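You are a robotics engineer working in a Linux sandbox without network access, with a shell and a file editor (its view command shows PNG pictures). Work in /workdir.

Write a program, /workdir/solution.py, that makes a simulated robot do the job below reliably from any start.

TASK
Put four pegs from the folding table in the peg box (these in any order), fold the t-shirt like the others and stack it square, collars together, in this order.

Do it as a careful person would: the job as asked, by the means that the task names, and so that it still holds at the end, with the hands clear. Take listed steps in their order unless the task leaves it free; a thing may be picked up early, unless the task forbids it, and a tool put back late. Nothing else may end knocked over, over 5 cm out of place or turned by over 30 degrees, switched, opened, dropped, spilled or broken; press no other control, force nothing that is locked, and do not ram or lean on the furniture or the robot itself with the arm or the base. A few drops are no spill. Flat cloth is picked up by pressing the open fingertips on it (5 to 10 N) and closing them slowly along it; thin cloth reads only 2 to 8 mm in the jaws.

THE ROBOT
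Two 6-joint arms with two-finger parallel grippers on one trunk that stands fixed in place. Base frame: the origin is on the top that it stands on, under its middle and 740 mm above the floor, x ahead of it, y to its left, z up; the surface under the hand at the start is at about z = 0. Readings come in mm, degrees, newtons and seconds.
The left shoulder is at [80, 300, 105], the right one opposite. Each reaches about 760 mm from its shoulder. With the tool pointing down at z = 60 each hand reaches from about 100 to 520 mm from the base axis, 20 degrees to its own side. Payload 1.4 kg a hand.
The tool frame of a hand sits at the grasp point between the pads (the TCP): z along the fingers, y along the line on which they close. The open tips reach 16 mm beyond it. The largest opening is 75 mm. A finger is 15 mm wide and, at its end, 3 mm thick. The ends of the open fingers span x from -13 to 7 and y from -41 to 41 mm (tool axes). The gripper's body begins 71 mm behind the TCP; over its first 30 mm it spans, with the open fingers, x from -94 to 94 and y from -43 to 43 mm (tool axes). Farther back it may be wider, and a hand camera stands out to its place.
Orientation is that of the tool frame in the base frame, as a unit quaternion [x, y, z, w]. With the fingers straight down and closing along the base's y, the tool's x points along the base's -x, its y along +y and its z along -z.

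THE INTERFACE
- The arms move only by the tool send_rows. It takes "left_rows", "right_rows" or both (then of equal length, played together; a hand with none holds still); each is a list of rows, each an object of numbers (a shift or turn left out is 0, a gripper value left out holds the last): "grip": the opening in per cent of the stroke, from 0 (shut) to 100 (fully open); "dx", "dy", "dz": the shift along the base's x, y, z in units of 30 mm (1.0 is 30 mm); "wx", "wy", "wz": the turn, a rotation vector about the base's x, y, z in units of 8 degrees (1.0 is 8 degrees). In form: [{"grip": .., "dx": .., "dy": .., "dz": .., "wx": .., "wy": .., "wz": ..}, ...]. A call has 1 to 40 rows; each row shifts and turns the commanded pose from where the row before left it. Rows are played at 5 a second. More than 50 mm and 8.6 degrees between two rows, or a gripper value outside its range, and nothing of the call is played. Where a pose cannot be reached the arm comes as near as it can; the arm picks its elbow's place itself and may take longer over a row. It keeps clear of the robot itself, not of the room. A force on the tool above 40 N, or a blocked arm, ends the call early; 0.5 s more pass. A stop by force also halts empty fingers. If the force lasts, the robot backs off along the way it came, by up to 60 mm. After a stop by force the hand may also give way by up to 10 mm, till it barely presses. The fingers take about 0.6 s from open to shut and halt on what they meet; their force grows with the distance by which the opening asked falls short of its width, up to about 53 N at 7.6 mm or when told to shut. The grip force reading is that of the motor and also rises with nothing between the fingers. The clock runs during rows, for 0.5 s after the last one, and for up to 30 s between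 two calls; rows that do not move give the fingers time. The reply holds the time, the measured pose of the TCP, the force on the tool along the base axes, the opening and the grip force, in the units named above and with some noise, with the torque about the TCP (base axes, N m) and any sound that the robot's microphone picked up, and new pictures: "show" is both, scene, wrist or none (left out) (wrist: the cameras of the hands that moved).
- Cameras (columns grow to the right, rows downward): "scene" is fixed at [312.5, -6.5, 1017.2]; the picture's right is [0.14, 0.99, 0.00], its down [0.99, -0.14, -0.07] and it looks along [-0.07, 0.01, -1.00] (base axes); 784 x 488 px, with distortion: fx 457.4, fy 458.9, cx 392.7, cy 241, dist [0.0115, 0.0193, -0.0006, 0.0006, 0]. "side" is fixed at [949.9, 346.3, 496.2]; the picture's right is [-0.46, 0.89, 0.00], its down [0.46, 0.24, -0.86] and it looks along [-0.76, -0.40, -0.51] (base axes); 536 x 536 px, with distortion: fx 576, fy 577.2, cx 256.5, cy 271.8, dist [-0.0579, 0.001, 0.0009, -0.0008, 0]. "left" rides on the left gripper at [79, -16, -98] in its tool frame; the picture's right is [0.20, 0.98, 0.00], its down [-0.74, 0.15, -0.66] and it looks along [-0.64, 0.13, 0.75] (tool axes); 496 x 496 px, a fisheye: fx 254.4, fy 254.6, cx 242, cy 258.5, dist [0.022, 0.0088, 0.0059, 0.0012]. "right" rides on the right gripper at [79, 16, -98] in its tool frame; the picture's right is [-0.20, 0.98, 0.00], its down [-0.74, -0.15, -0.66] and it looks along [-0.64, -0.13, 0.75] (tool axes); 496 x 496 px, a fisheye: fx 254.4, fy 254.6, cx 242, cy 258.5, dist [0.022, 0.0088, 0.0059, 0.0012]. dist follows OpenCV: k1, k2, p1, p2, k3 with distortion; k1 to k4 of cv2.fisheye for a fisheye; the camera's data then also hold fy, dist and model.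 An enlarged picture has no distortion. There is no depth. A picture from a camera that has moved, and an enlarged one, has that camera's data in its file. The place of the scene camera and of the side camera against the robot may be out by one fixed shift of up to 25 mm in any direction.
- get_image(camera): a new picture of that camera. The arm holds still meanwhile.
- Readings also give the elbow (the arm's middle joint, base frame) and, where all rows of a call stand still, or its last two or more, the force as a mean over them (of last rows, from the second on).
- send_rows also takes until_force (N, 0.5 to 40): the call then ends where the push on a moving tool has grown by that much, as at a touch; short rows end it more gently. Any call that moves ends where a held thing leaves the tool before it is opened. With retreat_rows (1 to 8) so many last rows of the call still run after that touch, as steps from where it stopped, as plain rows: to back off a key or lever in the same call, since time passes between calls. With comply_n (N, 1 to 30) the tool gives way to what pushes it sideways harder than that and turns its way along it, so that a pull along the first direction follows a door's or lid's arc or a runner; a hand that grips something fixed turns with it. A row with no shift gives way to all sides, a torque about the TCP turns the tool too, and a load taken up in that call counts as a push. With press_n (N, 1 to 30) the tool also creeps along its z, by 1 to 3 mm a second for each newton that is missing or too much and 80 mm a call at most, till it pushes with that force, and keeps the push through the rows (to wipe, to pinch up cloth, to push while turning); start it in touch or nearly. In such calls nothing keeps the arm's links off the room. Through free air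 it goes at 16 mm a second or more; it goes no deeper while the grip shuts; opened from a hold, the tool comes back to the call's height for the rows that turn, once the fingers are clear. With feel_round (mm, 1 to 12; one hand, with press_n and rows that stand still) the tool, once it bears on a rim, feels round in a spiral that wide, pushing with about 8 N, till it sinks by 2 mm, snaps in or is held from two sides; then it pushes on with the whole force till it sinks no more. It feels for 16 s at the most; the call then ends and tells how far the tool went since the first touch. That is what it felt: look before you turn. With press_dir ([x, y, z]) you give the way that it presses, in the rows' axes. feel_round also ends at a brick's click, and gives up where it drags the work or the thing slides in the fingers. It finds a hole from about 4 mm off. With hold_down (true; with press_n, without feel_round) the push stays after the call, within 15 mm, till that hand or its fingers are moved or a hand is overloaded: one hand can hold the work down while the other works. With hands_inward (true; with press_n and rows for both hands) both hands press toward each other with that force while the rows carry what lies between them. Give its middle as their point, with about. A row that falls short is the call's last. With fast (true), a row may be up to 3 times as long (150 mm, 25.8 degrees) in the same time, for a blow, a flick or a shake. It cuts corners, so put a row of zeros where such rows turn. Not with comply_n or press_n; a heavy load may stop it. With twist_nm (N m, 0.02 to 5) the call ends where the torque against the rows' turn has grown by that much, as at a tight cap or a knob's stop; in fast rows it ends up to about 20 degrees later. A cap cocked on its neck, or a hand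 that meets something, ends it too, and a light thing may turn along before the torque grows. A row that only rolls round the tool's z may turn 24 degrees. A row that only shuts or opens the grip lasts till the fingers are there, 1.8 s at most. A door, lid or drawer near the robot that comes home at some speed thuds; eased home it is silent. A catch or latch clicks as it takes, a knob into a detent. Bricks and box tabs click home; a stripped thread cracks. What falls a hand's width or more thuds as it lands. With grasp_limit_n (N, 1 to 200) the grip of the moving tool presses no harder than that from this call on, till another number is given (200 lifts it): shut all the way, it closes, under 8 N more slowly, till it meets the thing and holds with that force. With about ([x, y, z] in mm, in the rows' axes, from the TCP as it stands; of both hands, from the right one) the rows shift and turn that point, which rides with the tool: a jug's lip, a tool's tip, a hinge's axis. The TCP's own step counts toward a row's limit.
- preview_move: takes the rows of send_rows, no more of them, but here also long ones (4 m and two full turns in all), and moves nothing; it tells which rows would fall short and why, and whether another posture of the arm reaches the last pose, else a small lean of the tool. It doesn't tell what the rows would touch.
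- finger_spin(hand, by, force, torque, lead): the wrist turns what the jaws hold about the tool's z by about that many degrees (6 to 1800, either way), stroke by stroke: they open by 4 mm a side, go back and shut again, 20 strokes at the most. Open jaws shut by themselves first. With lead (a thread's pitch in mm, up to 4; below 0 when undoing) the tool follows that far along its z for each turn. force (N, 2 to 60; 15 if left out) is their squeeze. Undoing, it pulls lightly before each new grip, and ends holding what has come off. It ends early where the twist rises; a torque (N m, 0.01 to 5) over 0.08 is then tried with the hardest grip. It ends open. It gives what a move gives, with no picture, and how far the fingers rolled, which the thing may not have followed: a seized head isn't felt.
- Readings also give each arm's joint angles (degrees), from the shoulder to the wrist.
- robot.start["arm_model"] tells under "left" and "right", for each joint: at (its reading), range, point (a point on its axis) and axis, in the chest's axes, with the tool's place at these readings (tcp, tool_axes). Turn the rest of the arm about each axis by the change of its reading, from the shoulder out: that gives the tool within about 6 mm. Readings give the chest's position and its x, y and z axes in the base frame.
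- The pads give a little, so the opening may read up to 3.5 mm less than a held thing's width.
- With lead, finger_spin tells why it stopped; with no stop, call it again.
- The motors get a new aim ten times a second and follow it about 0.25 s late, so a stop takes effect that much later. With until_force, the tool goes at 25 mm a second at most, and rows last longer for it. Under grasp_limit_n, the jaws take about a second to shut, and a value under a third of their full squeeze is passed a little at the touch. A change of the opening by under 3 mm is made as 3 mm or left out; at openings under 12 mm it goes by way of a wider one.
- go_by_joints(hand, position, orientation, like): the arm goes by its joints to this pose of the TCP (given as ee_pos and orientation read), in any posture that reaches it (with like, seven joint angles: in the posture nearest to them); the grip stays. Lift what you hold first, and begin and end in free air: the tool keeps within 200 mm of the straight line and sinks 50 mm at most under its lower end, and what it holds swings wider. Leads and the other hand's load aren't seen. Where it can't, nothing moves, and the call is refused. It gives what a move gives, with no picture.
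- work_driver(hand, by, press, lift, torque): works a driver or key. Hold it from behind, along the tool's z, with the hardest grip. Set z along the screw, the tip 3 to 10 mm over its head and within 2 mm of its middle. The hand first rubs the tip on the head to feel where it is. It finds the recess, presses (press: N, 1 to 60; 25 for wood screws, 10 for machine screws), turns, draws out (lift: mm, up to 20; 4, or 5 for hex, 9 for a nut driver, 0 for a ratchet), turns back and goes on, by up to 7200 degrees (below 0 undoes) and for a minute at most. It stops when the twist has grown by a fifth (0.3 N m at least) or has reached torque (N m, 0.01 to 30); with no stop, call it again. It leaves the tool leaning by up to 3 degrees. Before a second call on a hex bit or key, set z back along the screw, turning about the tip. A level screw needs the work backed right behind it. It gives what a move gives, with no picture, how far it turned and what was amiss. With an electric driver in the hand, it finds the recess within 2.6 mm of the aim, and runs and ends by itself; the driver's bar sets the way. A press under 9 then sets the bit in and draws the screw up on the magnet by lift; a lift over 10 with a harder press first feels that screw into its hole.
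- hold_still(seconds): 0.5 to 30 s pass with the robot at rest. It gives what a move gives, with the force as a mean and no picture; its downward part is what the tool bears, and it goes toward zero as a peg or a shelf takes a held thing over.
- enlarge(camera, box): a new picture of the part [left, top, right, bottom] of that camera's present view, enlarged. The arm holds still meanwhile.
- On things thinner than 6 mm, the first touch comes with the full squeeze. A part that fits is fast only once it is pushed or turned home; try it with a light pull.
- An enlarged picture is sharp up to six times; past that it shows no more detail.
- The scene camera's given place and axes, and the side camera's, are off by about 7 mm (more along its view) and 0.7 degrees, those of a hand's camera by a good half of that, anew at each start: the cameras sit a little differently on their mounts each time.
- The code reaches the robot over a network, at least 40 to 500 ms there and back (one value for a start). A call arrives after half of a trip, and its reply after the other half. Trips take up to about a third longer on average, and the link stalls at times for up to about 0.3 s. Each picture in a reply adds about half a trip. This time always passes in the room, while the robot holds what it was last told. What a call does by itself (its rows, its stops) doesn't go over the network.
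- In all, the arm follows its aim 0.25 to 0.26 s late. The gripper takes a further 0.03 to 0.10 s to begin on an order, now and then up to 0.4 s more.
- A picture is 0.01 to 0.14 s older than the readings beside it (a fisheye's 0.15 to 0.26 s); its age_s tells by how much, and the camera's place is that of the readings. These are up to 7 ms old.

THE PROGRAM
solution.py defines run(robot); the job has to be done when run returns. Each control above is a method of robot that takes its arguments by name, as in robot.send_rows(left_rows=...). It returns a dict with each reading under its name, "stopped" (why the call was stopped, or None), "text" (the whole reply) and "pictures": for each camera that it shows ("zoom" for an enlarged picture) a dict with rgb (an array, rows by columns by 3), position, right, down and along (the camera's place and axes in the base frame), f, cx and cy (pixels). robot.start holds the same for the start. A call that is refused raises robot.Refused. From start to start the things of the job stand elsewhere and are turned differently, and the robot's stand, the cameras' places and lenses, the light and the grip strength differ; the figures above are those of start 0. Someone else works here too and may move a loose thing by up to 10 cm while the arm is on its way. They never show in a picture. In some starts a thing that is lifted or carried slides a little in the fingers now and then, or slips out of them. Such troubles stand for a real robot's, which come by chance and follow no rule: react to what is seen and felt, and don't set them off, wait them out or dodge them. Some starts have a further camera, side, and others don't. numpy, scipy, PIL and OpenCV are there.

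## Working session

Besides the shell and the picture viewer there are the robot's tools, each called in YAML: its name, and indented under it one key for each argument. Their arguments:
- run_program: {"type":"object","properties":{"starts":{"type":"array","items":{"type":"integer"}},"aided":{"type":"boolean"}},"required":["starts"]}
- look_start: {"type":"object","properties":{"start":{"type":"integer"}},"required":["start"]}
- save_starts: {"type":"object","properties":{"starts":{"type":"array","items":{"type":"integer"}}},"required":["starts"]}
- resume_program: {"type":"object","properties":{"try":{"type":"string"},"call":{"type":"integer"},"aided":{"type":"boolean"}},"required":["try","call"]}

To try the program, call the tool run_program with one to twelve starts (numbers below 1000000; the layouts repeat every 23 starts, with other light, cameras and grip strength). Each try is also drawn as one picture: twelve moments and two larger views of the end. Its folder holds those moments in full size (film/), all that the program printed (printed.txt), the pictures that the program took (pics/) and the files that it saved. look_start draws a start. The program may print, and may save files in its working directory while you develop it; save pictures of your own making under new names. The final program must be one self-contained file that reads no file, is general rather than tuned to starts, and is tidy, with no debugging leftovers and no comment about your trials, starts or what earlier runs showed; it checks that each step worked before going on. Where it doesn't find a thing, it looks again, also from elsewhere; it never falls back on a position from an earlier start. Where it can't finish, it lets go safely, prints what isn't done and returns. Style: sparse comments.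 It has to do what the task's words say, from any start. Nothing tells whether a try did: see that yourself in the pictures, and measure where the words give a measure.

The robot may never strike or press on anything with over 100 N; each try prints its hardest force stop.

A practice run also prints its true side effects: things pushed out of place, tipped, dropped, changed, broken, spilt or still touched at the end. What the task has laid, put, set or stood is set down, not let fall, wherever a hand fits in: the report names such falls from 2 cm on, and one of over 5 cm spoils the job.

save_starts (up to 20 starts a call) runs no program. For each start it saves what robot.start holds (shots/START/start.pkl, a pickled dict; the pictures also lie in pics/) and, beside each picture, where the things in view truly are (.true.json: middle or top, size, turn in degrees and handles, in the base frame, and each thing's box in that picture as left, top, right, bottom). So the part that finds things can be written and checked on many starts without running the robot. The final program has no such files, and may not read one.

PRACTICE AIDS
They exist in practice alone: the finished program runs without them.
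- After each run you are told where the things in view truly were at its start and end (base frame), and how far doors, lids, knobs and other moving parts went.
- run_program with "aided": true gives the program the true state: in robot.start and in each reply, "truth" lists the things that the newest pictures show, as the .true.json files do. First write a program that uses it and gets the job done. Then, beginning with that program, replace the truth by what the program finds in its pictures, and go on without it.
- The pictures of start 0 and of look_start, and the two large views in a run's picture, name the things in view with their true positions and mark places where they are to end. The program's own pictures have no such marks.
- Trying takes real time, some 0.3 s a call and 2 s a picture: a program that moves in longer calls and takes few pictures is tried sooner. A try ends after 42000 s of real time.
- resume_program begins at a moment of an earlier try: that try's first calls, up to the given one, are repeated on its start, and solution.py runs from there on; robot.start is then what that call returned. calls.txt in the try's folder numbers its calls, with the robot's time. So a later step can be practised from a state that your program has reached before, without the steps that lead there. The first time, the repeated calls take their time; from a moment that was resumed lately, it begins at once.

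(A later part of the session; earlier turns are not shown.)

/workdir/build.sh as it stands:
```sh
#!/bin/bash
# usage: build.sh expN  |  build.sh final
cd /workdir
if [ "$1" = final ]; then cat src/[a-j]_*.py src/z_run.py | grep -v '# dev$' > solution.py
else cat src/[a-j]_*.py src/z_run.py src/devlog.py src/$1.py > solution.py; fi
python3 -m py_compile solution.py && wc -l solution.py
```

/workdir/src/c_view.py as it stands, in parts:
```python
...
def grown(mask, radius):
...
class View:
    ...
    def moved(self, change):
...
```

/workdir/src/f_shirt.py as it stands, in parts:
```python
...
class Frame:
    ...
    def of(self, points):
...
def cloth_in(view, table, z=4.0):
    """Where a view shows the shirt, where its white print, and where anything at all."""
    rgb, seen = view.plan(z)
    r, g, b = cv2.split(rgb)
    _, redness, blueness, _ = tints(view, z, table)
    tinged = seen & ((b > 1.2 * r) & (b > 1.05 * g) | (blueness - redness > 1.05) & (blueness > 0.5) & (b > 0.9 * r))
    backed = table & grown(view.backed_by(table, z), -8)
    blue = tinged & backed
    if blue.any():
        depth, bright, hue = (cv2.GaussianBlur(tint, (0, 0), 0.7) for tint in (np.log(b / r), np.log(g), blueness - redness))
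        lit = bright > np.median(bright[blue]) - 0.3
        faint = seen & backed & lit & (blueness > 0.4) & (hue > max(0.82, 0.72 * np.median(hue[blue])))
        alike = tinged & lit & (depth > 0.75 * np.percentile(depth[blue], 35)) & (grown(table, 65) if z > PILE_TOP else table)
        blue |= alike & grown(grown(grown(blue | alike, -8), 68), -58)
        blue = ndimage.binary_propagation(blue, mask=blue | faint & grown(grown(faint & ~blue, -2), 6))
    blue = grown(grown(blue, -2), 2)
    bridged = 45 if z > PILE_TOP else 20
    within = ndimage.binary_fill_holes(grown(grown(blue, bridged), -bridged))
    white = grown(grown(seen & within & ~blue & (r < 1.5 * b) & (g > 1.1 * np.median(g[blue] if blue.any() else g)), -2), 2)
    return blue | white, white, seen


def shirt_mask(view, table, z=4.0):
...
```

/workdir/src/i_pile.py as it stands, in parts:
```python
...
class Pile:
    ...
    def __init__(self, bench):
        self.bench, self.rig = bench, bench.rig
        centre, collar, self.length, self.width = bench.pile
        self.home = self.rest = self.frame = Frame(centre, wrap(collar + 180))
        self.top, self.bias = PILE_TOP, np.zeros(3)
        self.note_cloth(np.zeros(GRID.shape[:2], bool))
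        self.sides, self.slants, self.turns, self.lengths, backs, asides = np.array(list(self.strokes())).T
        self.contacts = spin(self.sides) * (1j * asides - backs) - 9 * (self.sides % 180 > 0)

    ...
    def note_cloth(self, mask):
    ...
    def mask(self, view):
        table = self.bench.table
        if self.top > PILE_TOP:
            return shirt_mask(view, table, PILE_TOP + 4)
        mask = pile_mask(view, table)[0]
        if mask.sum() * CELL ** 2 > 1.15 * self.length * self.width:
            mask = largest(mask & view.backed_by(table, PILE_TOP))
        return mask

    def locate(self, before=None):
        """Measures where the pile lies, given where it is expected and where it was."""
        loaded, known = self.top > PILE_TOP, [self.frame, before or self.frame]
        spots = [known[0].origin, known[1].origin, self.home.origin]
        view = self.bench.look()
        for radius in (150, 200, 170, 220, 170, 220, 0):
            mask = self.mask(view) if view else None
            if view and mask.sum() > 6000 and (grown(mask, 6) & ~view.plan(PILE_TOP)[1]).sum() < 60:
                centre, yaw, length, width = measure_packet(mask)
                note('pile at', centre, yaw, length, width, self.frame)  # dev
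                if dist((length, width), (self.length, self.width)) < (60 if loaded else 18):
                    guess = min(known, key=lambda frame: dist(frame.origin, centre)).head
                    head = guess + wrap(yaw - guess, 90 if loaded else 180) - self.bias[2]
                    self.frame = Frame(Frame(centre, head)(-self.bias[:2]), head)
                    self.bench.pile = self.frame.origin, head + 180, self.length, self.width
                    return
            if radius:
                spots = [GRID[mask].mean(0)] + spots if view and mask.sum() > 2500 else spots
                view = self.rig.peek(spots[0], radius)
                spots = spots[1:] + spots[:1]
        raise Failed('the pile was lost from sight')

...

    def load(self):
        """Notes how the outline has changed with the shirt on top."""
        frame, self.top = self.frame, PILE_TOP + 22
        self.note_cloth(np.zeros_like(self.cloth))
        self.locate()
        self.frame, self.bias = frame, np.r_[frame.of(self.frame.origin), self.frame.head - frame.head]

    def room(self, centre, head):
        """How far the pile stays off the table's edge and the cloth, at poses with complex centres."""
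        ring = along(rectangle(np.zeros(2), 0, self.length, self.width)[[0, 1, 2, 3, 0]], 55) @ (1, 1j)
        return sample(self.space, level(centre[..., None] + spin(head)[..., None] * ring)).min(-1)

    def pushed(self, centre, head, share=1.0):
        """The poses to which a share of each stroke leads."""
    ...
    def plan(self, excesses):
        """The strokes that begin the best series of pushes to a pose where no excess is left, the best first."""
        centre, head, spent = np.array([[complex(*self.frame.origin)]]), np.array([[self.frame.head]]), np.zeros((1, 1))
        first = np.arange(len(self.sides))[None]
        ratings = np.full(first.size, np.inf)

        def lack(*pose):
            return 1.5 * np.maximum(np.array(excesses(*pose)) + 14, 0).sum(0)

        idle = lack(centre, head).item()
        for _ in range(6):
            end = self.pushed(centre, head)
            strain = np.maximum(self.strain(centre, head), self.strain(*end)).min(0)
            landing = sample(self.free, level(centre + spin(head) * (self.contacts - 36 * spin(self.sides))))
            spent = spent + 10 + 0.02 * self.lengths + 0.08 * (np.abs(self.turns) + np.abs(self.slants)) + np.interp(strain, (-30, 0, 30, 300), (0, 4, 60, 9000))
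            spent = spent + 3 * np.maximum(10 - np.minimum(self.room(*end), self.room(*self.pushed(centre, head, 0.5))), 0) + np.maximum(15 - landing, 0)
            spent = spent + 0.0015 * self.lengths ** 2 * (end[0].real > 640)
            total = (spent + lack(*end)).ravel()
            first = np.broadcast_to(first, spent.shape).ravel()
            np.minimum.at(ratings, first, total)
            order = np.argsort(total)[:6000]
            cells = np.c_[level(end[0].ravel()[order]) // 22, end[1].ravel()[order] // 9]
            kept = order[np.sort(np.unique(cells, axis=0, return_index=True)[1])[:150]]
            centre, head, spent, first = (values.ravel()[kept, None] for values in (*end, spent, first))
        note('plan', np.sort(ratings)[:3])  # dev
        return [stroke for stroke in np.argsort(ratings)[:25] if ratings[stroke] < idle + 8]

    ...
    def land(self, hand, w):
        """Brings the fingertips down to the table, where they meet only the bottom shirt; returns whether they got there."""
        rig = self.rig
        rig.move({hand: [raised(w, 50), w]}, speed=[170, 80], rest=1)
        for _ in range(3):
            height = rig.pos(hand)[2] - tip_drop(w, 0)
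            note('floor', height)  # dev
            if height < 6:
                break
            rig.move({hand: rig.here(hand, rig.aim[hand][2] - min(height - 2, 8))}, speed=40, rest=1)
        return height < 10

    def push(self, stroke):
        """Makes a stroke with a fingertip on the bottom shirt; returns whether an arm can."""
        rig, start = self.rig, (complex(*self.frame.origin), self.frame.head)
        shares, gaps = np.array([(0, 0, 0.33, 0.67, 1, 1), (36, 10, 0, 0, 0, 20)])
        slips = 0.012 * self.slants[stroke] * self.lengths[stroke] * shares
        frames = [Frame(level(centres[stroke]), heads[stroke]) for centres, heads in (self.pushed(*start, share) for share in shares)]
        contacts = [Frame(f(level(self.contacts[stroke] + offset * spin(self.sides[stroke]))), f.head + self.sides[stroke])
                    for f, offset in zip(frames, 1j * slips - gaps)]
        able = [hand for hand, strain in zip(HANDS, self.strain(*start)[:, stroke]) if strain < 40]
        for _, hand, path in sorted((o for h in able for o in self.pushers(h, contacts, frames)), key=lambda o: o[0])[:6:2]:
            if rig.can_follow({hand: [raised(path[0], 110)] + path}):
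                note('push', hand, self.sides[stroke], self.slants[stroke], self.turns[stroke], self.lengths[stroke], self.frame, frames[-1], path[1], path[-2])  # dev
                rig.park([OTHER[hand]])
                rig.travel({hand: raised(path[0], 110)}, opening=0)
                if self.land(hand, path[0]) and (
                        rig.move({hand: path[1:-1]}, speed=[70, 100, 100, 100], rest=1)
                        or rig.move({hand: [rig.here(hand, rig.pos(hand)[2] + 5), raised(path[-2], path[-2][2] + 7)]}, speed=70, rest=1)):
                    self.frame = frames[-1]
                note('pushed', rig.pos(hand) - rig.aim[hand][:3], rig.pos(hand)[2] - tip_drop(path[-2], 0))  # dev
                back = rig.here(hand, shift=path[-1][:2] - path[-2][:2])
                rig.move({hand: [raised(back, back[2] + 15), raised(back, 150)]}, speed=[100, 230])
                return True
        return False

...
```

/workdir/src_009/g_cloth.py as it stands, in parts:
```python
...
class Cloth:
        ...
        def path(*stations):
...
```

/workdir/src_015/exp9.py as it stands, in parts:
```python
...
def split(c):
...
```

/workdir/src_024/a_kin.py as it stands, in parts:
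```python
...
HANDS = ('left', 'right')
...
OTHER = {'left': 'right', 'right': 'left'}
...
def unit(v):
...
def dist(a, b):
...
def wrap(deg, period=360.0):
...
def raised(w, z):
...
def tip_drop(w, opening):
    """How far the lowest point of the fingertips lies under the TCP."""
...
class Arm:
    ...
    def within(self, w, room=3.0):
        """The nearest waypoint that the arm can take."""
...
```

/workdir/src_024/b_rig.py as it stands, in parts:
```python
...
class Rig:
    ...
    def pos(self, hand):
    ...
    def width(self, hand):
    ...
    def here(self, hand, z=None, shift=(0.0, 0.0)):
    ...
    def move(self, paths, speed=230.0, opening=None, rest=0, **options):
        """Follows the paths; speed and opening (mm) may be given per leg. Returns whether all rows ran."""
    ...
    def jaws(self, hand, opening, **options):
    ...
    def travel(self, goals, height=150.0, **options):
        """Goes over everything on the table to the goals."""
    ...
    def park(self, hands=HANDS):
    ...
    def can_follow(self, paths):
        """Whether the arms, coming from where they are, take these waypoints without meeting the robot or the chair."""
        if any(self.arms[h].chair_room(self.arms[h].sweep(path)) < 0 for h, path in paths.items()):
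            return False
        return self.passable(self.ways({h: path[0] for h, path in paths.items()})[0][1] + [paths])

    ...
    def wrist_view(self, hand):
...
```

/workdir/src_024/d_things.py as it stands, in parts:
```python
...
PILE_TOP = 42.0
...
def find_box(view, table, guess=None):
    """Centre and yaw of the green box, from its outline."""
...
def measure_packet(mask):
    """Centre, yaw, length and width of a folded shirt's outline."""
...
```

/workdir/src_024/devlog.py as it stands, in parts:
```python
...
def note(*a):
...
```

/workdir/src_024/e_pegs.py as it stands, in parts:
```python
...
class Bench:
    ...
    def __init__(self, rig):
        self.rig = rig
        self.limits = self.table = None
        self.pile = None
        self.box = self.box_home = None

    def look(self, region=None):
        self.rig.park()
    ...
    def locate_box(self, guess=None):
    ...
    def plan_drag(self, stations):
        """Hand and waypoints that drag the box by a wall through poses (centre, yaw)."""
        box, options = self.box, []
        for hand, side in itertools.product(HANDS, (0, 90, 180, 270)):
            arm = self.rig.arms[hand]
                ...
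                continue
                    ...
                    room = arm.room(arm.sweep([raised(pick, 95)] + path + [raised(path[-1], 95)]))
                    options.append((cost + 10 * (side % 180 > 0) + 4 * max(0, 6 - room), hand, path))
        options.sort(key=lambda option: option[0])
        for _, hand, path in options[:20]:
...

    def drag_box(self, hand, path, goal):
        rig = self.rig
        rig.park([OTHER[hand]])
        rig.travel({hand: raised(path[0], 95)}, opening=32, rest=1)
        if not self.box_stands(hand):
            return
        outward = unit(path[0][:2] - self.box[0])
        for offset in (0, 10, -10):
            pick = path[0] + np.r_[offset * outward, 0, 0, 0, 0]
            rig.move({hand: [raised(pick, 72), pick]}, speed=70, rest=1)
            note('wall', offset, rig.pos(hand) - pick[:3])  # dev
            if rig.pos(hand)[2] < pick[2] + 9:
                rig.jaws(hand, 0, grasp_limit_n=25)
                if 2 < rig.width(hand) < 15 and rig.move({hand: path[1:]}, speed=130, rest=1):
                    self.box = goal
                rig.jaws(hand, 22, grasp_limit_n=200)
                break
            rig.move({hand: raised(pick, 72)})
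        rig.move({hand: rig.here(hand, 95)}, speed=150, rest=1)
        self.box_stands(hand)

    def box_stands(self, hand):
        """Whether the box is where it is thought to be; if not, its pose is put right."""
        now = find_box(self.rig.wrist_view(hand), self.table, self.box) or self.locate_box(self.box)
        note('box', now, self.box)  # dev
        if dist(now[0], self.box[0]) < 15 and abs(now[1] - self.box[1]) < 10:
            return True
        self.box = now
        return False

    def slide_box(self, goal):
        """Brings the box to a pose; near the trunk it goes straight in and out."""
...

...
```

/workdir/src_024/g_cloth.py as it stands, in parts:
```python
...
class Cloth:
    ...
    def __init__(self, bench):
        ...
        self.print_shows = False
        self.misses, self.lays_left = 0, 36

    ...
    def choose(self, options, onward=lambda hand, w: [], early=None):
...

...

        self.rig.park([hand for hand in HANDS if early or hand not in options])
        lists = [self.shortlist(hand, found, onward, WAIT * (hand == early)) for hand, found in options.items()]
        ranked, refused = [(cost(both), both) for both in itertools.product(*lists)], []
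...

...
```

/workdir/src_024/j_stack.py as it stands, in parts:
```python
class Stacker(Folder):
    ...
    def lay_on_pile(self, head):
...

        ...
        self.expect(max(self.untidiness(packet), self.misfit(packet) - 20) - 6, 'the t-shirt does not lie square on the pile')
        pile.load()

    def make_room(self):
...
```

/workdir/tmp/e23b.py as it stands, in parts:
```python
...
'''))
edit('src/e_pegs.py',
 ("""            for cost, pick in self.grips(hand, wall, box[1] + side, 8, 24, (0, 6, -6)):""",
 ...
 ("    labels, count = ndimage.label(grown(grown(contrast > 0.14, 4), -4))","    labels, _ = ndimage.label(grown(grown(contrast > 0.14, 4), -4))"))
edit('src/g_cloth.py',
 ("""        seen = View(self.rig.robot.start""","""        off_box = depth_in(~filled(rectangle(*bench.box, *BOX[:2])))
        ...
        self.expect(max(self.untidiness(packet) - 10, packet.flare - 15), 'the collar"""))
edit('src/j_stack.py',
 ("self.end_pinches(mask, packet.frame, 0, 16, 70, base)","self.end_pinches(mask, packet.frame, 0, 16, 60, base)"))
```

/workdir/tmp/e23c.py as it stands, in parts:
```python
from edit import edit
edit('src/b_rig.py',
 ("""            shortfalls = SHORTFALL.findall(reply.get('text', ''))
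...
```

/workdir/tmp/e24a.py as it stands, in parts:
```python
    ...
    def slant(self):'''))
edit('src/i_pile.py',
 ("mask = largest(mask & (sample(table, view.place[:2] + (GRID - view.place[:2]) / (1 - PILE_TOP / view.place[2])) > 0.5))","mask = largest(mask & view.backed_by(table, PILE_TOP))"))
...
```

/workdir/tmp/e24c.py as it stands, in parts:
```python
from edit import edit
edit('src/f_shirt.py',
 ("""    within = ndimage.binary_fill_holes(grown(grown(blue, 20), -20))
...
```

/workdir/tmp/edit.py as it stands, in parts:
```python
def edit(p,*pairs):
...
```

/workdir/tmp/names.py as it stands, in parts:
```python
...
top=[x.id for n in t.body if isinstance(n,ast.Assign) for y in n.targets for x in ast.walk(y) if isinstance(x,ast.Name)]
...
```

View /workdir/tmp/a.png

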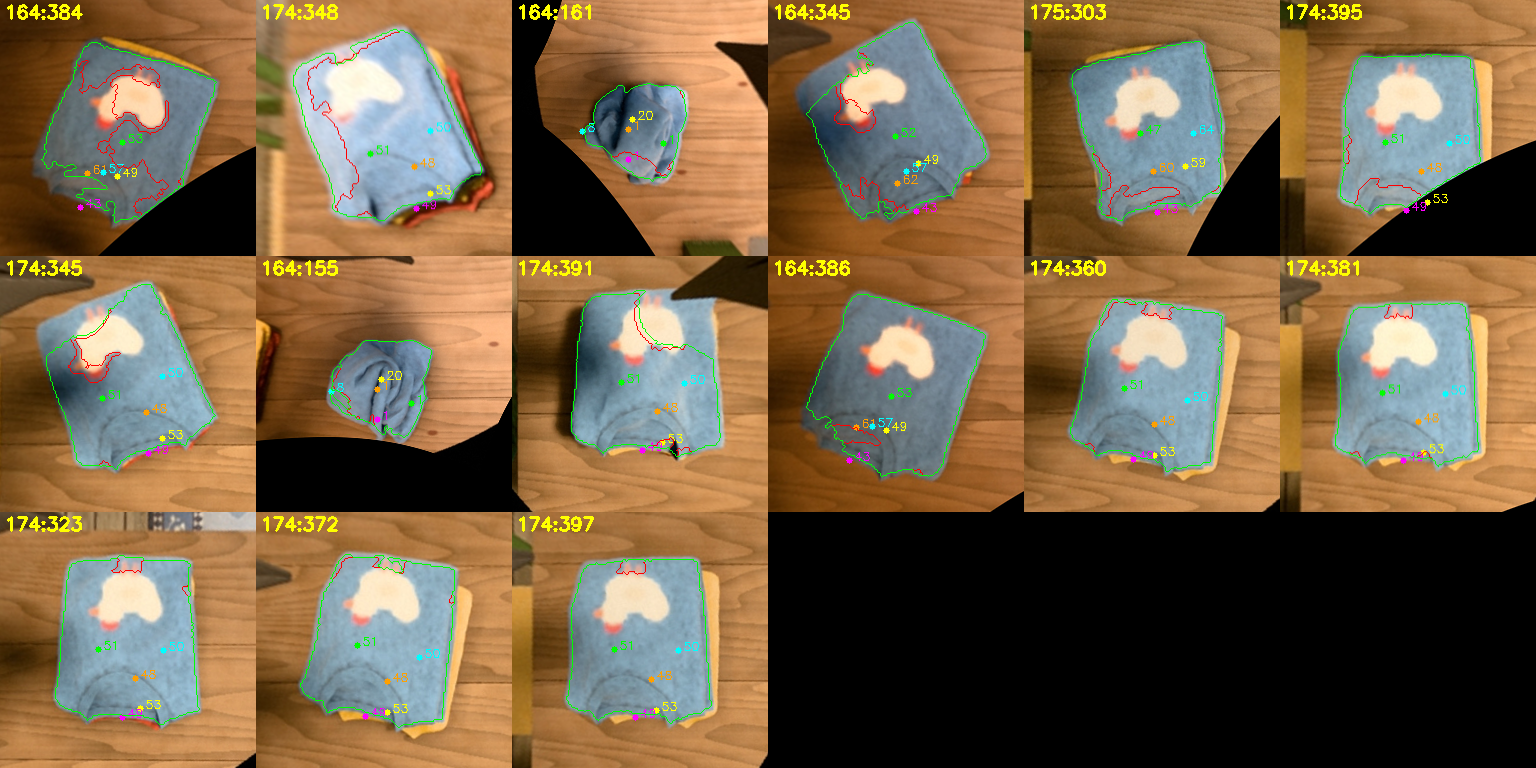

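```bash
cd /workdir; grep -E "^(packet|push |pile at|left |plan|on pile)" runs/024_start174/log.txt | cut -c1-150 | sed -n '/^packet/,/^on pile/p' | head -30; cat > tmp/v25f.py <<'E'
import re,glob,numpy as np
rows=[]
for f in sorted(glob.glob('/workdir/runs/02[24]_start*/log.txt')):
    L=open(f).read().split('\n'); p=None
    for l in L:
        if l.startswith('push '): p=l
        elif l.startswith('pile at') and p:
            n=[float(x) for x in re.findall(r'-?\d+\.?\d*',l)]; q=[float(x) for x in re.findall(r'-?\d+\.?\d*',p)]
            if abs(n[3]-221)<8 and abs(n[4]-182)<8:
                d=np.array(n[:2])-n[5:7]; t=(n[2]-n[7]+90)%180-90
                rows.append((q[3],abs(q[2]),abs(q[1]),np.hypot(*d),abs(t)))
            p=None
R=np.array(rows)
for ln in (25,55,95,145):
    r=R[R[:,0]==ln]; c=r[:,3]+r[:,4]*2.5*0.6
    print(ln,len(r),np.percentile(r[:,3],(50,90)).round(),np.percentile(r[:,4],(50,90)).round(),np.percentile(c,(50,90)).round())
E
python3 tmp/v25f.py
```

```text
packet [[216.1, 5.4], -2.16] [221.8, 176.9] 5.49 0.15 0.94 [-1.1, 2.9, -1.8]
pile at [371.4, 335.6] 1.92 222.15 188.65 [[371.0, 334.9], 1.5]
packet [[216.1, 5.4], -2.16] [221.8, 176.9] 5.49 0.15 0.94 [-1.1, 2.9, -1.8]
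left 223.88
plan [68.9, 69.0, 69.9]
push left 270.0 9.0 21.75 145.0 [[371.4, 335.6], 1.92] [[425.3, 200.9], 23.67] [330.8, 442.7, 20.5, 56.4, 1.2, -35.0] [366.2, 282.5, 18.1, 25.4, 14.1,
pile at [404.6, 193.0] 18.18 222.45 183.86 [[425.3, 200.9], 23.67]
left 144.1
plan [26.4, 27.8, 27.9]
push left 270.0 9.0 0.0 95.0 [[404.6, 193.0], 18.18] [[448.0, 108.5], 18.18] [349.5, 286.1, 21.2, 116.3, 6.9, -20.9] [405.8, 195.3, 19.7, 102.5, 6.9, 
pile at [442.7, 96.6] 15.25 218.15 183.24 [[448.0, 108.5], 18.18]
left 52.34
plan [14.9, 22.5, 24.2]
push left 270.0 9.0 -14.25 95.0 [[442.7, 96.6], 15.25] [[470.7, 5.8], 1.0] [405.7, 196.0, 19.7, 102.6, 5.8, -21.2] [469.7, 101.4, 17.6, 93.6, 0.4, -22
pile at [460.3, 0.4] 170.82 219.94 183.86 [[470.7, 5.8], 1.0]
left 4.92
plan [22.1, 22.9, 23.2]
push right 90.0 -9.0 7.5 25.0 [[460.3, 0.4], -9.18] [[466.6, 24.6], -1.68] [447.6, -104.6, 18.1, -92.7, 3.5, 21.7] [470.6, -71.2, 17.3, -90.3, 0.6, 22
pile at [464.9, 17.0] 175.64 219.56 183.55 [[466.6, 24.6], -1.68]
left -4.76
packet [[211.3, -18.9], -36.35] [223.5, 175.3] 3.91 3.95 0.94 [-0.4, -0.2, 0.5]
packet [[463.2, 19.1], 0.4] [212.4, 181.6] 5.69 11.02 0.94 [0.5, -5.4, 4.9]
on pile [[464.9, 17.0], -4.36] [-1.8, 2.0] 4.77 -5.74 13.03
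packet [[357.8, 266.9], 1.61] [213.6, 182.2] 10.1 18.05 0.81 [0.1, -18.9, 17.6]
on pile [[358.4, 267.3], -3.66] [-0.6, -0.4] 5.27 7.09 12.08
25 16 [ 5. 10.] [1. 4.] [ 7. 14.]
55 31 [ 8. 11.] [2. 6.] [11. 18.]
95 28 [ 9. 15.] [4. 9.] [17. 25.]
145 39 [12. 23.] [ 6. 11.] [21. 32.]
```

```bash
cd /workdir/tmp; python3 - <<'E'
from edit import edit
edit('src/f_shirt.py',
("""        lit = bright > np.median(bright[blue]) - 0.3
        faint = seen & backed & lit & (blueness > 0.4) & (hue > max(0.82, 0.72 * np.median(hue[blue])))
        alike = tinged & lit & (depth > 0.75 * np.percentile(depth[blue], 35)) & (grown(table, 65) if z > PILE_TOP else table)
""","""        shade = np.median(bright[blue]) - bright
        faint = seen & backed & (shade < 0.5) & (blueness > 0.4) & (hue > max(0.82, 0.72 * np.median(hue[blue])))
        alike = tinged & (shade < 0.3) & (depth > 0.75 * np.percentile(depth[blue], 35)) & (grown(table, 65) if z > PILE_TOP else table)
"""))
edit('src/b_rig.py',
('''        """Whether the arms, coming from where they are, take these waypoints without meeting the robot or the chair."""
''','''        """Whether the arms, with an idle one parked, take these waypoints without meeting the robot or the chair."""
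        self.park([hand for hand in HANDS if hand not in paths])
'''))
edit('src/g_cloth.py',
("""        self.rig.park([hand for hand in HANDS if early or hand not in options])
""",""),
("self.misses, self.lays_left = 0, 36","self.misses, self.lays_left = 0, 24"))
edit('src/e_pegs.py',
("""        self.box = self.box_home = None
""","""        self.box = self.box_home = None
        self.missed_walls = []
"""),
("""                    options.append((cost + 10 * (side % 180 > 0) + 4 * max(0, 6 - room), hand, path))
""","""                    misses = sum(dist(wall, spot) < 30 for spot in self.missed_walls)
                    options.append((cost + 10 * (side % 180 > 0) + 4 * max(0, 6 - room) + 40 * misses, hand, path))
"""),
(("    def drag_box(self, hand, path, goal):","    def slide_box(self, goal):"),
'''    def drag_box(self, hand, path, goal):
        rig, supposed = self.rig, self.box
        rig.travel({hand: raised(path[0], 95)}, opening=32, rest=1)
        self.see_box(hand)
        if dist(self.box[0], supposed[0]) > 15 or abs(self.box[1] - supposed[1]) > 10:
            return
        wall = moved(path[0], supposed, self.box)
        for offset in (0, 10, -10):
            pick = rig.arms[hand].within(wall + np.r_[offset * unit(wall[:2] - self.box[0]), 0, 0, 0, 0])
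            rig.move({hand: [raised(pick, 72), pick]}, speed=70, rest=1)
            if rig.pos(hand)[2] > pick[2] + 7:
                rig.move({hand: raised(pick, pick[2] - 7)}, speed=40, rest=1)
            note('wall', offset, rig.pos(hand) - pick[:3])  # dev
            if rig.pos(hand)[2] < pick[2] + 10:
                rig.jaws(hand, 0, grasp_limit_n=25)
                if 2 < rig.width(hand) < 15 and rig.move({hand: path[1:]}, speed=130, rest=1):
                    self.box = goal
                rig.jaws(hand, 22, grasp_limit_n=200)
                break
            rig.move({hand: raised(pick, 72)})
        if self.box is not goal:
            self.missed_walls.append(wall[:2])
        rig.move({hand: rig.here(hand, 95)}, speed=150, rest=1)
        self.see_box(hand)

    def see_box(self, hand):
        self.box = find_box(self.rig.wrist_view(hand), self.table, self.box) or self.locate_box(self.box)
        note('box', self.box)  # dev

'''))
edit('src/i_pile.py',
("""        self.top, self.bias = PILE_TOP, np.zeros(3)
""","""        self.top, self.extent, self.bias = PILE_TOP, (self.length, self.width), np.zeros(3)
"""),
("return shirt_mask(view, table, PILE_TOP + 4)","return shirt_mask(view, table, PILE_TOP + 8)"),
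("""        for radius in (150, 200, 170, 220, 170, 220, 0):
""","""        for attempt, radius in enumerate((150, 200, 170, 220, 170, 220, 0)):
"""),
("""                if dist((length, width), (self.length, self.width)) < (60 if loaded else 18):
""","""                if dist((length, width), self.extent) < (22 + 6 * attempt if loaded else max(18, 5 * attempt)):
"""),
(("    def load(self):","    def room(self, centre, head):"),
'''    def load(self, mask):
        """Notes how the outline has changed with the shirt on top."""
        centre, yaw, *self.extent = measure_packet(mask)
        self.top, self.bias = PILE_TOP + 22, np.r_[self.frame.of(centre), wrap(yaw - self.frame.head, 90)]
        self.note_cloth(np.zeros_like(mask))

'''),
("""            spent = spent + 3 * np.maximum(10 - np.minimum(self.room(*end), self.room(*self.pushed(centre, head, 0.5))), 0) + np.maximum(15 - landing, 0)
""","""            room = np.minimum(self.room(*end) - 0.13 * self.lengths, self.room(*self.pushed(centre, head, 0.5)) - 0.07 * self.lengths)
            spent = spent + 3 * np.maximum(8 - room, 0) + np.maximum(15 - landing, 0)
"""),
("""            if height < 6:
                break
""","""            if not 6 < height < 24:
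                break
"""),
("""                rig.park([OTHER[hand]])
                rig.travel({hand: raised(path[0], 110)}, opening=0)
                if self.land(hand, path[0]) and (
                        rig.move({hand: path[1:-1]}, speed=[70, 100, 100, 100], rest=1)
                        or rig.move({hand: [rig.here(hand, rig.pos(hand)[2] + 5), raised(path[-2], path[-2][2] + 7)]}, speed=70, rest=1)):
                    self.frame = frames[-1]
                note('pushed', rig.pos(hand) - rig.aim[hand][:3], rig.pos(hand)[2] - tip_drop(path[-2], 0))  # dev
                back = rig.here(hand, shift=path[-1][:2] - path[-2][:2])
                rig.move({hand: [raised(back, back[2] + 15), raised(back, 150)]}, speed=[100, 230])
                return True
""","""                landed = rig.travel({hand: raised(path[0], 110)}, opening=0) and self.land(hand, path[0])
                if landed and (rig.move({hand: path[1:-1]}, speed=[70, 100, 100, 100], rest=1)
                               or rig.move({hand: [rig.here(hand, rig.pos(hand)[2] + 5), raised(path[-2], path[-2][2] + 7)]}, speed=70, rest=1)):
                    self.frame = frames[-1]
                note('pushed', rig.pos(hand) - rig.aim[hand][:3], rig.pos(hand)[2] - tip_drop(path[-2], 0))  # dev
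                back = rig.here(hand, shift=landed * (path[-1][:2] - path[-2][:2]))
                rig.move({hand: [raised(back, back[2] + 15), raised(back, 150)]}, speed=[100, 230])
                return True
"""))
edit('src/j_stack.py',("        pile.load()\n","        pile.load(mask)\n"))
E
cd ..; ./build.sh final && python3 tmp/names.py; ls sim; cat sim/t15.py | head -50; cat src/exp14.py; cat src/devlog.py
```

```text
2239 solution.py
undefined []
unused ['run']
unused attrs []
chain.py
chain2.py
cloth.py
fake.py
go.py
heaps
jit.py
packet_a.npy
packet_b.npy
packet_c.npy
t0.py
t1.py
t10.py
t11.py
t12.py
t13.py
t14.py
t15.py
t16.py
t17.py
t18.py
t2.py
t3.py
t4.py
t5.py
t6.py
t7.py
t8.py
t9.py
from go import *
VERB[0]=1
import go; go.snap=lambda c:None
go.record=lambda *a:None
n=int(sys.argv[1]); r,rig,b=setup(n,1,heap='none'); t=time.time(); c=Stacker(b); P=c.pile; c.clear_space=lambda:None
go.flaws=lambda *a:np.zeros(3)
r.flat(c.frame(20,0),c.frame.head); c.stage='hem'; c.held={'left':c.frame(25,140),'right':c.frame(25,-140)}
def slide(ex):
    goal=Frame((480,35),0) if isinstance(ex,functools.partial) else P.home
    r.pile=(goal.origin,goal.head+180,219.,181.); m=r.lim.mean(0); d=(r.lim[1]-r.lim[0])/2; r.c.set_obstacles([(*m,0,*d,0),(*r.pile[0],r.pile[1],110,91,42)]); P.frame=goal; P.locate(); r.rec=25; return -1
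P.slide=slide
def stop(m): raise Failed("respread")
c.open_further=stop; c.lay_line=lambda *a:stop(0); c.patience=0
try: c.stack()
except (Failed,Spoilt) as e: print(repr(e))
print('real',round(time.time()-t)); sheet(FILM,7,'/workdir/tmp/b.png')
if r.film: film(r,side=True,cols=8)


_wrap(Cloth,'open_further',before=_limit(135))
_wrap(Stacker,'clear_space',lambda c,r:checkpoint(c,'heap'))
_wrap(Stacker,'inspect',before=lambda c:checkpoint(c,'final'))
_expect=Folder.expect
def _lenient(self,excess,what):
    if 'square on' in what: return note('expect',what,excess)
    _expect(self,excess,what)
Folder.expect=_lenient
_run=run
def run(robot):
    _T0[0]=time.time(); note('BEGIN',time.strftime('%H:%M:%S',time.gmtime()))
    try: _run(robot); note('END',time.time()-_T0[0])
    except Exception as e:
        import traceback; note(traceback.format_exc()); print(repr(e)[:100])
    finally: dump(robot)


import pickle, time
_LOG = []
_F = []
def _fmt(x):
    if isinstance(x, np.ndarray): return np.round(x, 1).tolist()
    if isinstance(x, (float, np.floating)): return round(float(x), 2)
    if isinstance(x, (list, tuple)): return [_fmt(y) for y in x]
    if isinstance(x, Frame): return _fmt([x.origin, x.head])
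    if isinstance(x, dict): return {k: _fmt(y) for k, y in x.items()}
    return x
def note(*a):
    if not _F: _F.append(open('log.txt', 'w'))
    print(*(['mask'] if a[0] == 'mask' else [_fmt(x) for x in a]), file=_F[0], flush=True)
    if not str(a[0]).startswith('  #'): _LOG.append(('note', tuple(repr(x) if isinstance(x, (Exception, Frame)) else x for x in a), {}))
_call = Rig.call
_N = [0]
def _logged(self, name, **kw):
    t = time.time()
    r = _call(self, name, **kw)
    _N[0] += 1
    notes = [l[:170] for l in r['text'].split('\n') if not l.startswith(('left_', 'right_', 'chest', 'time', 'left joints', 'right joints', 'taken', 'stops so far'))]
    hands = [h for h in HANDS if h + '_rows' in kw and h + '_ee_pos' in r]
    st = ' '.join(f"{h[0]}{np.round(self.pos(h)).astype(int).tolist()} w{r[h+'_width']} F{np.round(r[h+'_ft_force']).astype(int).tolist()}" for h in hands)
    n = len(kw[hands[0] + '_rows']) if hands else kw.get('camera', '')
    note(f"  #{_N[0]} t={r.get('time')} +{time.time()-t:.0f}s {name} {n} {st}", *notes)
    for x in r.get('truth') or []:
        if x['name'] == 'blue t-shirt' and name != 'preview_move' and r.get('pictures'): note('  # shirt', np.array(x['own_corners']).astype(int).tolist(), x['neck'], x['lies_open'])
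    _LOG.append((name, kw, dict(r, call=_N[0], errors={h: self.arms[h].errors.copy() for h in HANDS}, scene_error=self.scene_error.copy(), aim={h: self.aim[h].copy() for h in HANDS},
                 reading={h: self.reading(h) for h in HANDS}, widths={h: self.width(h) for h in HANDS})))
    return r
Rig.call = _logged
def dump(robot):
    for e in _LOG:
        if e[0] in('get_image','enlarge'):
            e[2]['pictures']={k:dict(p,rgb=cv2.imencode('.jpg',np.ascontiguousarray(p['rgb']),[cv2.IMWRITE_JPEG_QUALITY,95,cv2.IMWRITE_JPEG_SAMPLING_FACTOR,cv2.IMWRITE_JPEG_SAMPLING_FACTOR_444])[1].tobytes()) for k,p in e[2]['pictures'].items()}
    L=[(e[0],{},e[2]) if e[0]=='preview_move' else e for e in _LOG]
    with open('log.pkl', 'wb') as f: pickle.dump((robot.start, L), f)

def truth_now():
    T={}
    for e in _LOG[::-1]:
        if e[0] in('get_image','enlarge'):
            for t in e[2].get('truth') or []: T.setdefault(t['name'],t)
            break
    return T
def record(c,tag,p=None,radius=150):
    if p is not None: c.rig.peek(np.array(p,float),radius)
    note('TRUTH',tag,_N[0],[(n[:10],t['centre'],t.get('yaw')) for n,t in truth_now().items() if 'shirt' in n])
def snap(c):
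    if 'side' in c.rig.robot.start['pictures']: c.rig.call('get_image',camera='side')
def checkpoint(c,tag):
    B=c.bench; rig=c.rig
    _LOG.append(('state',dict(tag=tag,call=_N[0],errors={h:rig.arms[h].errors for h in HANDS},scene_error=rig.scene_error,homes=rig.homes,limits=B.limits,pile=B.pile,box=B.box,box_home=B.box_home,
        home=(c.pile.home.origin,c.pile.home.head),rest=(c.pile.rest.origin,c.pile.rest.head),frame=(c.frame.origin,c.frame.head),stage=c.stage,held=c.held,aim=dict(rig.aim),sent=dict(rig.sent)),{}))
    note('CHECKPOINT',tag,_N[0],round(time.time()-_T0[0]))
_T0=[time.time()]
def _wrap(cls,name,after=None,before=None):
    f=getattr(cls,name)
    def g(self,*a,**k):
        if before: before(self)
        r=f(self,*a,**k)
        if after: after(self,r)
        return r
    setattr(cls,name,g)
def _limit(minutes):
    def check(c):
        if time.time()-_T0[0]>minutes*60: raise Failed('time')
    return check
_wrap(Cloth,'spread',lambda c,r:checkpoint(c,'spread'))
_wrap(Folder,'fold_sides',lambda c,r:checkpoint(c,'strip'))
_wrap(Folder,'fold',lambda c,r:(checkpoint(c,'packet'),record(c,'packet')))
_wrap(Stacker,'lay_on_pile',lambda c,r:checkpoint(c,'stacked'),lambda c:checkpoint(c,'slid'))
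_wrap(Pile,'locate',lambda P,r:note('TRUTH pile',P.frame,[(n[7],t['centre'],t['yaw']-90) for n,t in truth_now().items() if 'folded' in n]))
Spoilt.__init__=lambda self,why:(note('spoilt',why),Exception.__init__(self,why))[1]
```

```bash
cd /workdir; grep -l "pushed\|slide" sim/t*.py tmp/*.py | xargs ls -lt | head; for f in sim/t16.py sim/t17.py sim/t18.py; do echo "## $f"; head -c 1500 $f; done
```

```text
-rw-r--r-- 1 agent agent   918 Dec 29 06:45 sim/t15.py
-rw-r--r-- 1 agent agent  2979 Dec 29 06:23 sim/t13.py
-rw-r--r-- 1 agent agent  1715 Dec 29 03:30 tmp/tpeg0.py
-rw-r--r-- 1 agent agent  1664 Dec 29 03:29 tmp/tpeg.py
-rw-r--r-- 1 agent agent  1451 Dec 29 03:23 tmp/pl.py
-rw-r--r-- 1 agent agent 17914 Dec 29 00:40 tmp/e3.py
-rw-r--r-- 1 agent agent  5655 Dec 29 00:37 tmp/e2.py
-rw-r--r-- 1 agent agent  1755 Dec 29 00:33 tmp/comp.py
-rw-r--r-- 1 agent agent  4595 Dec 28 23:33 tmp/q.py
-rw-r--r-- 1 agent agent   833 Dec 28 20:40 sim/t10.py
## sim/t16.py
from go import *
r,rig,b=setup(0,1,heap='none'); c=Stacker(b); rig.park()
class Stop(Exception): pass
rig.can_follow=lambda p:True
def pinch(paths,creep=None):
    sw=[rig.arms[h].sweep(p) for h,p in paths.items()]
    print('   gaps',gaps_between(*sw).round().astype(int).tolist(),'L',_f(paths['left'][1][3:]),'R',_f(paths['right'][1][3:]),'endlean',[round(math.hypot(*p[-1][4:])) for p in paths.values()],'hanglean',[round(math.hypot(*p[5][4:])) for p in paths.values()]); raise Stop
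import go; _f=go._fmt
c.pinch=pinch; ep=c.end_pinches
for turn,off in ((0,64),(45,72),(90,80)):
  c.end_pinches=lambda m,f,t,i,o: ep(m,f,turn,i,off)
  for src,goal in (((198,10,-2),(456,189,-35)),((216,-6,-5),(509,103,-46)),((160,0,0),(400,65,7)),((215,-40,-10),(441,147,-14))):
    m=filled(rectangle(np.array(src[:2],float),src[2],210,190)); b.pile=(np.array(goal[:2],float),goal[2]+180,220,182)
    LOG.clear()
    try: c.transfer(m,Packet(m,src[2]),Frame(goal[:2],goal[2]))
    except Stop: pass
    except Spoilt as e: print(e)
    print(turn,src,goal,[_f(a[1:]) for a in LOG if a[0]=='try'])
## sim/t17.py
from go import *
import common
from go import _fmt
for n in (0,1,3,6,13,18,21,4,8,22):
    r,rig,b=setup(n,1,heap='none')
    if n in(3,6,13,21): b.pile=(np.array([b.pile[0][0],{3:345,6:330,13:310,21:325}[n]]),*b.pile[1:])
    if n==6 or n==13: pass
    c=Cloth(b); t=time.time()
    f=c.place(along(SPREAD_WIDE, 40), [(h, (s, u * SIDE[h])) for h in HANDS for s, u in ((0, 235), (295, 135))]); out=[_fmt(c.frame),'wide',_fmt(f),_fmt(LOG[-1][2]),f'{time.time()-t:.1f}s']
    for hand,side in itertools.product(HANDS,HANDS):
        start, end = np.array([(55, -190), (345, 235)] if hand == side else [(345, -220), (95, 210)]) * (1, SIDE[side])
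        line = rectangle((start + end) / 2, heading(end - start), 320, 130)
        e=c.place(along(line[[0, 1, 2, 3, 0]], 40), [(hand, end), (side, end), (OTHER[side], start)])([start, end]); out+=[hand[0]+side[0],str(_fmt(e)).replace(' ',''),round(LOG[-1][2])]
    print(n,*out)
for s,call in((87,170),(90,177),(73,180),(70,179)):
    st,L=common.runlog('018',s); e=next(e for e in L if e[0]=='send_rows' and e[2]['call']==call)
    for h in HANDS: rig.arms[h].errors=e[2]['errors'][h]; rig.sync(h,e[2]['reading'][h])
    t=time.time(); W=rig.ways({h: waypoint((112, 590 * SIDE[h]), 200, 80 * SIDE[h]) for h in HANDS}); print(s,f'{time.time()-t:.1f}s')
    for tight,legs in W[:3]:
        cur={h:rig.aim[h] for h in HANDS}; gs=[]
        for leg in legs:
            sw={h:rig.arms[h].sweep([cur[h]]+leg.get(h,[])) for h in HANDS}; gs.append(np.minimum(g## sim/t18.py
from go import *
import go
go.snap=lambda c:None; go.record=lambda *a:None
r,rig,b=setup(0,1,heap='none'); c=Stacker(b); P=c.pile; P.frame=Frame((470,25),5)
class Pk: pass
for base,fr in ((0.,Frame((205,0),-3)),(42.,Frame((440,22),3))):
    p=Pk(); p.frame=fr; p.size=np.array([224.,184]); mask=filled(rectangle(fr.origin,fr.head,*p.size))
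    c.pinch=lambda *a:None; c.let_go=lambda *a:None
    def carry(paths,speed,**k):
        for h,path in paths.items(): print(h,[np.round(np.r_[P.frame.of(fingertips(w,4).mean(0)[:2])+(110,0),fingertips(w,4).mean(0)[2],math.hypot(*w[4:])]).astype(int).tolist() for w in path])
    c.carry=carry; c.transfer(mask,p,base)
```

```bash
cd /workdir; cat sim/t13.py; cat sim/go.py | head -40
```

```text
from go import *
from go import _fmt
import itertools
VERB[0]=0
def truepush(P,T,stroke,rng,c):
    # T: true pose (x,y,head); the tip follows the planned path from the measured pose
    start=(complex(*P.frame.origin),P.frame.head)
    err=complex(*rng.normal(0,4,2)); n=spin(P.sides[stroke])
    pts=[]
    for sh in np.linspace(0,1,40):
        ce,he=(v[stroke] for v in P.pushed(*start,sh)); pts.append(ce+spin(he)*P.contacts[stroke]+err)
    z,h=complex(T[0],T[1]),T[2]; back=-(P.contacts[stroke]/n).real
    pts=list(np.linspace(pts[0]-26*n*spin(start[1]),pts[0],10))+pts
    for a,b in zip(pts,pts[1:]):
        rot=spin(h)*n; q=(b-z)/rot
        if q.real<=-back: continue
        v=(b-a)/rot; x,y=-back,q.imag; D=c*c+x*x+y*y
        vx=((c*c+x*x)*v.real+x*y*v.imag)/D; vy=(x*y*v.real+(c*c+y*y)*v.imag)/D
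        if abs(vy)>0.5*vx:
            m=math.copysign(.5,vy); k=v.real/(1-y*(x*m-y)/c/c); vx,vy=k,k*m
        z+=rot*complex(vx,vy); h+=math.degrees((x*vy-y*vx)/c/c)
    return np.array([z.real,z.imag,h])
def quick(P,T,s,rng):
    ce,he=(v[s] for v in P.pushed(complex(T[0],T[1]),T[2])); l=P.lengths[s]; ce+=complex(rng.normal(0,8),rng.normal(0,2+.08*l))*spin(T[2]+P.sides[s]); return np.array([ce.real,ce.imag,he+rng.normal(0,2+.035*l)])
for n in eval(sys.argv[1]):
  for seed in range(int(sys.argv[2])):
    r,rig,b=setup(n,1,heap='none'); rng=np.random.default_rng(seed+n*7); c=rng.uniform(62,90)
    t=time.time(); S=Stacker(b); P=S.pile; T=[np.r_[P.frame.origin,P.frame.head]]
    fr=S.frame; P.note_cloth(filled(rectangle(fr(95,0),fr.head,230,190)))
    old=P.push; fails=[0]; log=[]
    rig.move=lambda *a,**k:True; rig.travel=lambda *a,**k:True; rig.park=lambda *a,**k:True
    rig.pos=lambda h:np.zeros(3); lim=r.lim; rig.arms["left"].fence=lim[1]-(165,0) if lim[1][0]<800 else np.array([2e3,2e3])
    def push(s):
        f=P.frame; ok=old(s)
        if ok:
            g=P.frame; P.frame=f; T[0]=quick(P,T[0],s,rng); l=[l for l in LOG if l[0]=='push'][-1]
            log.append(f"{l[1][0]}{int(l[2])}/{int(l[5])}/{int(l[4])}"+(str(_fmt(T[0])).replace(' ','') if len(sys.argv)>3 else ''))
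        else: fails[0]+=1
        return ok
    def locate(before=None): m=T[0]+rng.normal(0,1,3)*(3,3,1.5); P.frame=Frame(m[:2],m[2]); b.pile=(m[:2],m[2]+180,P.length,P.width)
    P.push=push; P.locate=locate
    cl=P.cloth; S.see=lambda z:cl&False; P.note_cloth(cl&False); S.clear_space(); log.append(f'[{_fmt(S.frame)} {[_fmt(l[3]) for l in LOG if l[0]=="frame"][-1]}]'); pk=Frame(S.frame(90+rng.normal(5,15),rng.normal(0,8)),S.frame.head+rng.normal(0,3)); P.note_cloth(filled(rectangle(pk.origin,pk.head,238,198)))
    a=P.slide(functools.partial(P.out_of_line,pk)); out=T[0].copy(); log.append('|')
    P.top=64; P.note_cloth(P.cloth&False); b_=P.slide_to(P.home)
    print(n,f'c{c:.0f}',round(a),np.round(out).astype(int),round(b_),np.round(T[0]-np.r_[P.home.origin,P.home.head]).astype(int),'fails',fails[0],' '.join(log),f'{time.time()-t:.0f}s',flush=True)
import sys,glob,time,pickle; sys.path.insert(0,'/workdir/sim')
from fake import *
for f in sorted(glob.glob('/workdir/src/[a-j]_*.py')): exec(compile(open(f).read(),f,'exec'))
def _fmt(x):
    if isinstance(x, np.ndarray): return np.round(x).astype(int).tolist()
    if isinstance(x, (float, np.floating)): return round(float(x), 1)
    if isinstance(x, (list, tuple)): return [_fmt(y) for y in x]
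    if isinstance(x, Frame): return _fmt([x.origin,x.head])
    if isinstance(x, dict): return {k: _fmt(y) for k, y in x.items()}
    return x
FILM=[]; LOG=[]; R=[None]; VERB=[0]
def note(*a):
    if a[0]=='mask': FILM.append(label(R[0].overview(260),len(FILM))); return
    LOG.append(a)
    if VERB[0]>1 or VERB[0] and a[0] not in('stretch','lacking','pinch'): print(*[_fmt(x) for x in a])
def setup(n,seed=0,**kw):
    r=R[0]=Fake(n,seed,**kw); rig=Rig(r); rig.grain=(np.zeros(GRID.shape[:2],np.float32),np.zeros(GRID.shape[:2],bool)); b=Bench(rig); b.limits=r.lim.astype(float); b.table=((GRID>r.lim[0])&(GRID<r.lim[1])).all(-1); b.pile=r.pile; b.box=(np.array([31.,-124]),180.)
    return r,rig,b
def film(r,every=1,size=260,side=False,cols=7,crop=None):
    ims=[]; keep=r.c.p.copy()
    for t,p,hands in r.film[::every]:
        r.c.X[:,:3]=p; im=r.overview(size,side).copy(); k=size/860
        for h,q in hands.items():
            if not side: cv2.circle(im,(int(size*.55-q[1]*k),int(size*.5-(q[0]-400)*k)),3,(255,0,0),-1)
        if crop: im=im[int(size*crop[0]):int(size*crop[1]),int(size*crop[2]):int(size*crop[3])]
        ims.append(label(im,f'{t:.1f} '+' '.join(str(int(q[2])) for q in hands.values())))
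    r.c.X[:,:3]=keep; sheet(ims,cols)
```

```bash
cd /workdir/sim; (timeout 560 python3 -u t13.py "(0,2,6,7,14,18,21)" 1 > ../tmp/o1.txt 2>&1 &); timeout 560 python3 -u t13.py "(4,8,10,19,22,1,13)" 1 > ../tmp/o2.txt 2>&1; sleep 5; cat ../tmp/o1.txt ../tmp/o2.txt | cut -c1-260
```

```text
0 c80 -5 [486  -6   7] -2 [ -9 -15   8] fails 0 [[[140, -10], 0] 10.3] l270/145/21 l270/145/0 l270/55/0 | r90/145/0 l90/145/0 l90/55/-8 69s
2 c85 -12 [482  29  -4] -8 [ -2 -10   4] fails 0 [[[132, 0], 0] 0.0] l0/55/-16 l270/95/0 l270/95/28 l270/55/-8 l270/145/0 l270/55/8 r90/55/-8 | r90/145/0 l90/95/0 l90/25/3 l90/145/0 28s
6 c84 -21 [505 -16  -2] -3 [-12   6   9] fails 0 l90/25/0 l90/55/0 [[[140, -10], -5] 291.5] l270/145/21 l270/55/0 l270/145/-21 | r90/145/21 r90/55/16 r90/95/-28 22s
7 c72 4 [506 -11 -11] -2 [-11   8  -1] fails 0 [[[132, 0], 0] 0.0] l270/95/28 l270/145/-21 l270/55/0 l270/145/0 r90/145/0 l270/55/-8 l270/95/-14 | r90/145/21 r90/95/0 l90/145/-21 l90/55/8 l90/25/0 66s
14 c88 -8 [516  37  -2] -2 [-14  -8  -7] fails 0 [[[132, 0], 0] 0.0] l270/145/0 l270/145/0 l270/145/-21 | r90/145/21 r90/95/0 l90/55/-16 l90/145/0 63s
18 c62 10 [433  86   7] -14 [0 0 5] fails 0 [[[108, 0], 0] 1815.3] l270/95/14 l270/55/16 l270/55/0 l270/25/0 l270/55/0 r90/25/-7 l270/55/-16 l270/25/3 | r90/145/21 r90/25/-7 l180/25/-7 l90/145/-21 70s
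21 c90 -16 [519  -3  -2] -10 [ -6 -10   6] fails 0 l270/25/-3 l90/95/0 l0/25/0 [[[140, -10], 0] 10.3] l270/145/0 l270/145/-21 l270/95/14 r90/25/-7 | r90/145/21 r90/145/0 r90/25/-7 l0/25/-3 28s
4 c86 -10 [510 -35  -2] -15 [0 3 2] fails 0 [[[140, -10], 0] 47.8] l0/55/16 l0/25/7 r180/145/21 r180/145/21 r180/95/0 l0/55/16 l0/25/7 l270/95/28 l270/55/16 | r90/95/-28 l270/145/-21 l0/95/-28 l90/95/-28 l90/25/-7 68s
8 c82 -14 [503  21   4] -6 [-10  -7   8] fails 0 [[[132, 0], 0] 212.5] r180/55/16 l0/55/16 r180/145/0 r180/55/-16 l0/145/0 l0/95/14 r180/145/21 l90/25/7 l270/95/28 r90/95/28 | l270/95/-28 r90/145/-21 l0/95/-28 l0/25/-7 l90/95/-28 38s
10 c73 -13 [506   2   3] 1 [17  5  0] fails 0 [[[124, -10], 5] 136.9] l0/95/14 r180/95/14 r180/145/21 l270/25/7 l270/95/28 r90/55/16 | l270/95/-28 r0/95/-28 r90/55/-8 r90/95/-28 r180/25/-3 47s
19 c89 1 [503  -5 -13] -10 [-5  1  4] fails 0 [[[132, 0], 0] 0.0] r180/55/-16 l0/55/8 r180/95/14 r180/55/-16 r180/145/21 l270/95/28 l270/55/8 r90/55/16 | r0/95/-28 l0/55/-16 l0/55/0 r90/55/-16 93s
22 c78 -7 [500 -27 -10] 7 [23 14 -3] fails 0 l0/55/-16 l0/25/7 [[[132, 0], 0] 0.0] r180/145/0 r180/145/21 l270/95/28 l270/25/7 | r0/55/-8 l0/95/-28 r90/55/-8 68s
1 c80 -7 [499  13  -4] -3 [-11  21   3] fails 0 [[[132, 0], 0] 0.0] l0/145/0 l270/95/28 l270/55/0 l270/145/0 r90/145/0 l270/55/8 l270/95/0 | r90/145/21 l90/145/0 l90/145/-21 l270/55/0 27s
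13 c70 -7 [528 -20   5] -7 [14  2  2] fails 0 l90/55/0 [[[140, 0], -5] 102.4] l0/55/16 l270/145/0 l270/95/-14 l270/95/0 | r90/95/28 r90/145/-21 l270/55/-8 l90/145/0 29s
```

```bash
cd /workdir/sim; timeout 500 python3 -u t15.py 0 2>&1 | tail -12 | cut -c1-200; cd ..; cp -r src src_025; ./build.sh exp14; df -h /workdir | tail -1; du -sh runs
```

```text
expect the collar is not folded over straight -7.8
pile at [454, 347] 174.0 220.1 183.8 [[452, 347], -6.0]
packet [[194, -5], -0.4] [231, 180] 3.0 7.2 0.9 [0, -1, 1]
pile at [481, 35] 179.8 220.1 183.9 [[480, 35], 0]
packet [[194, -5], -0.4] [231, 180] 3.0 7.2 0.9 [0, -1, 1]
try 34.3 [10.0, 24.3]
laid {'left': [0, 0, 0], 'right': [0, 0, 0]}
packet [[500, 35], 2.3] [214, 208] 13.7 15.4 0.9 [-5, -6, 8]
showing None
on pile [[481, 35], -0.2] [19, 0] 2.5 5.2 26.2
expect the t-shirt does not lie square on the pile 0.2
real 133
2376 solution.py
/dev/vda        252G  7.2G   74G   9% /
5.2G	runs
```

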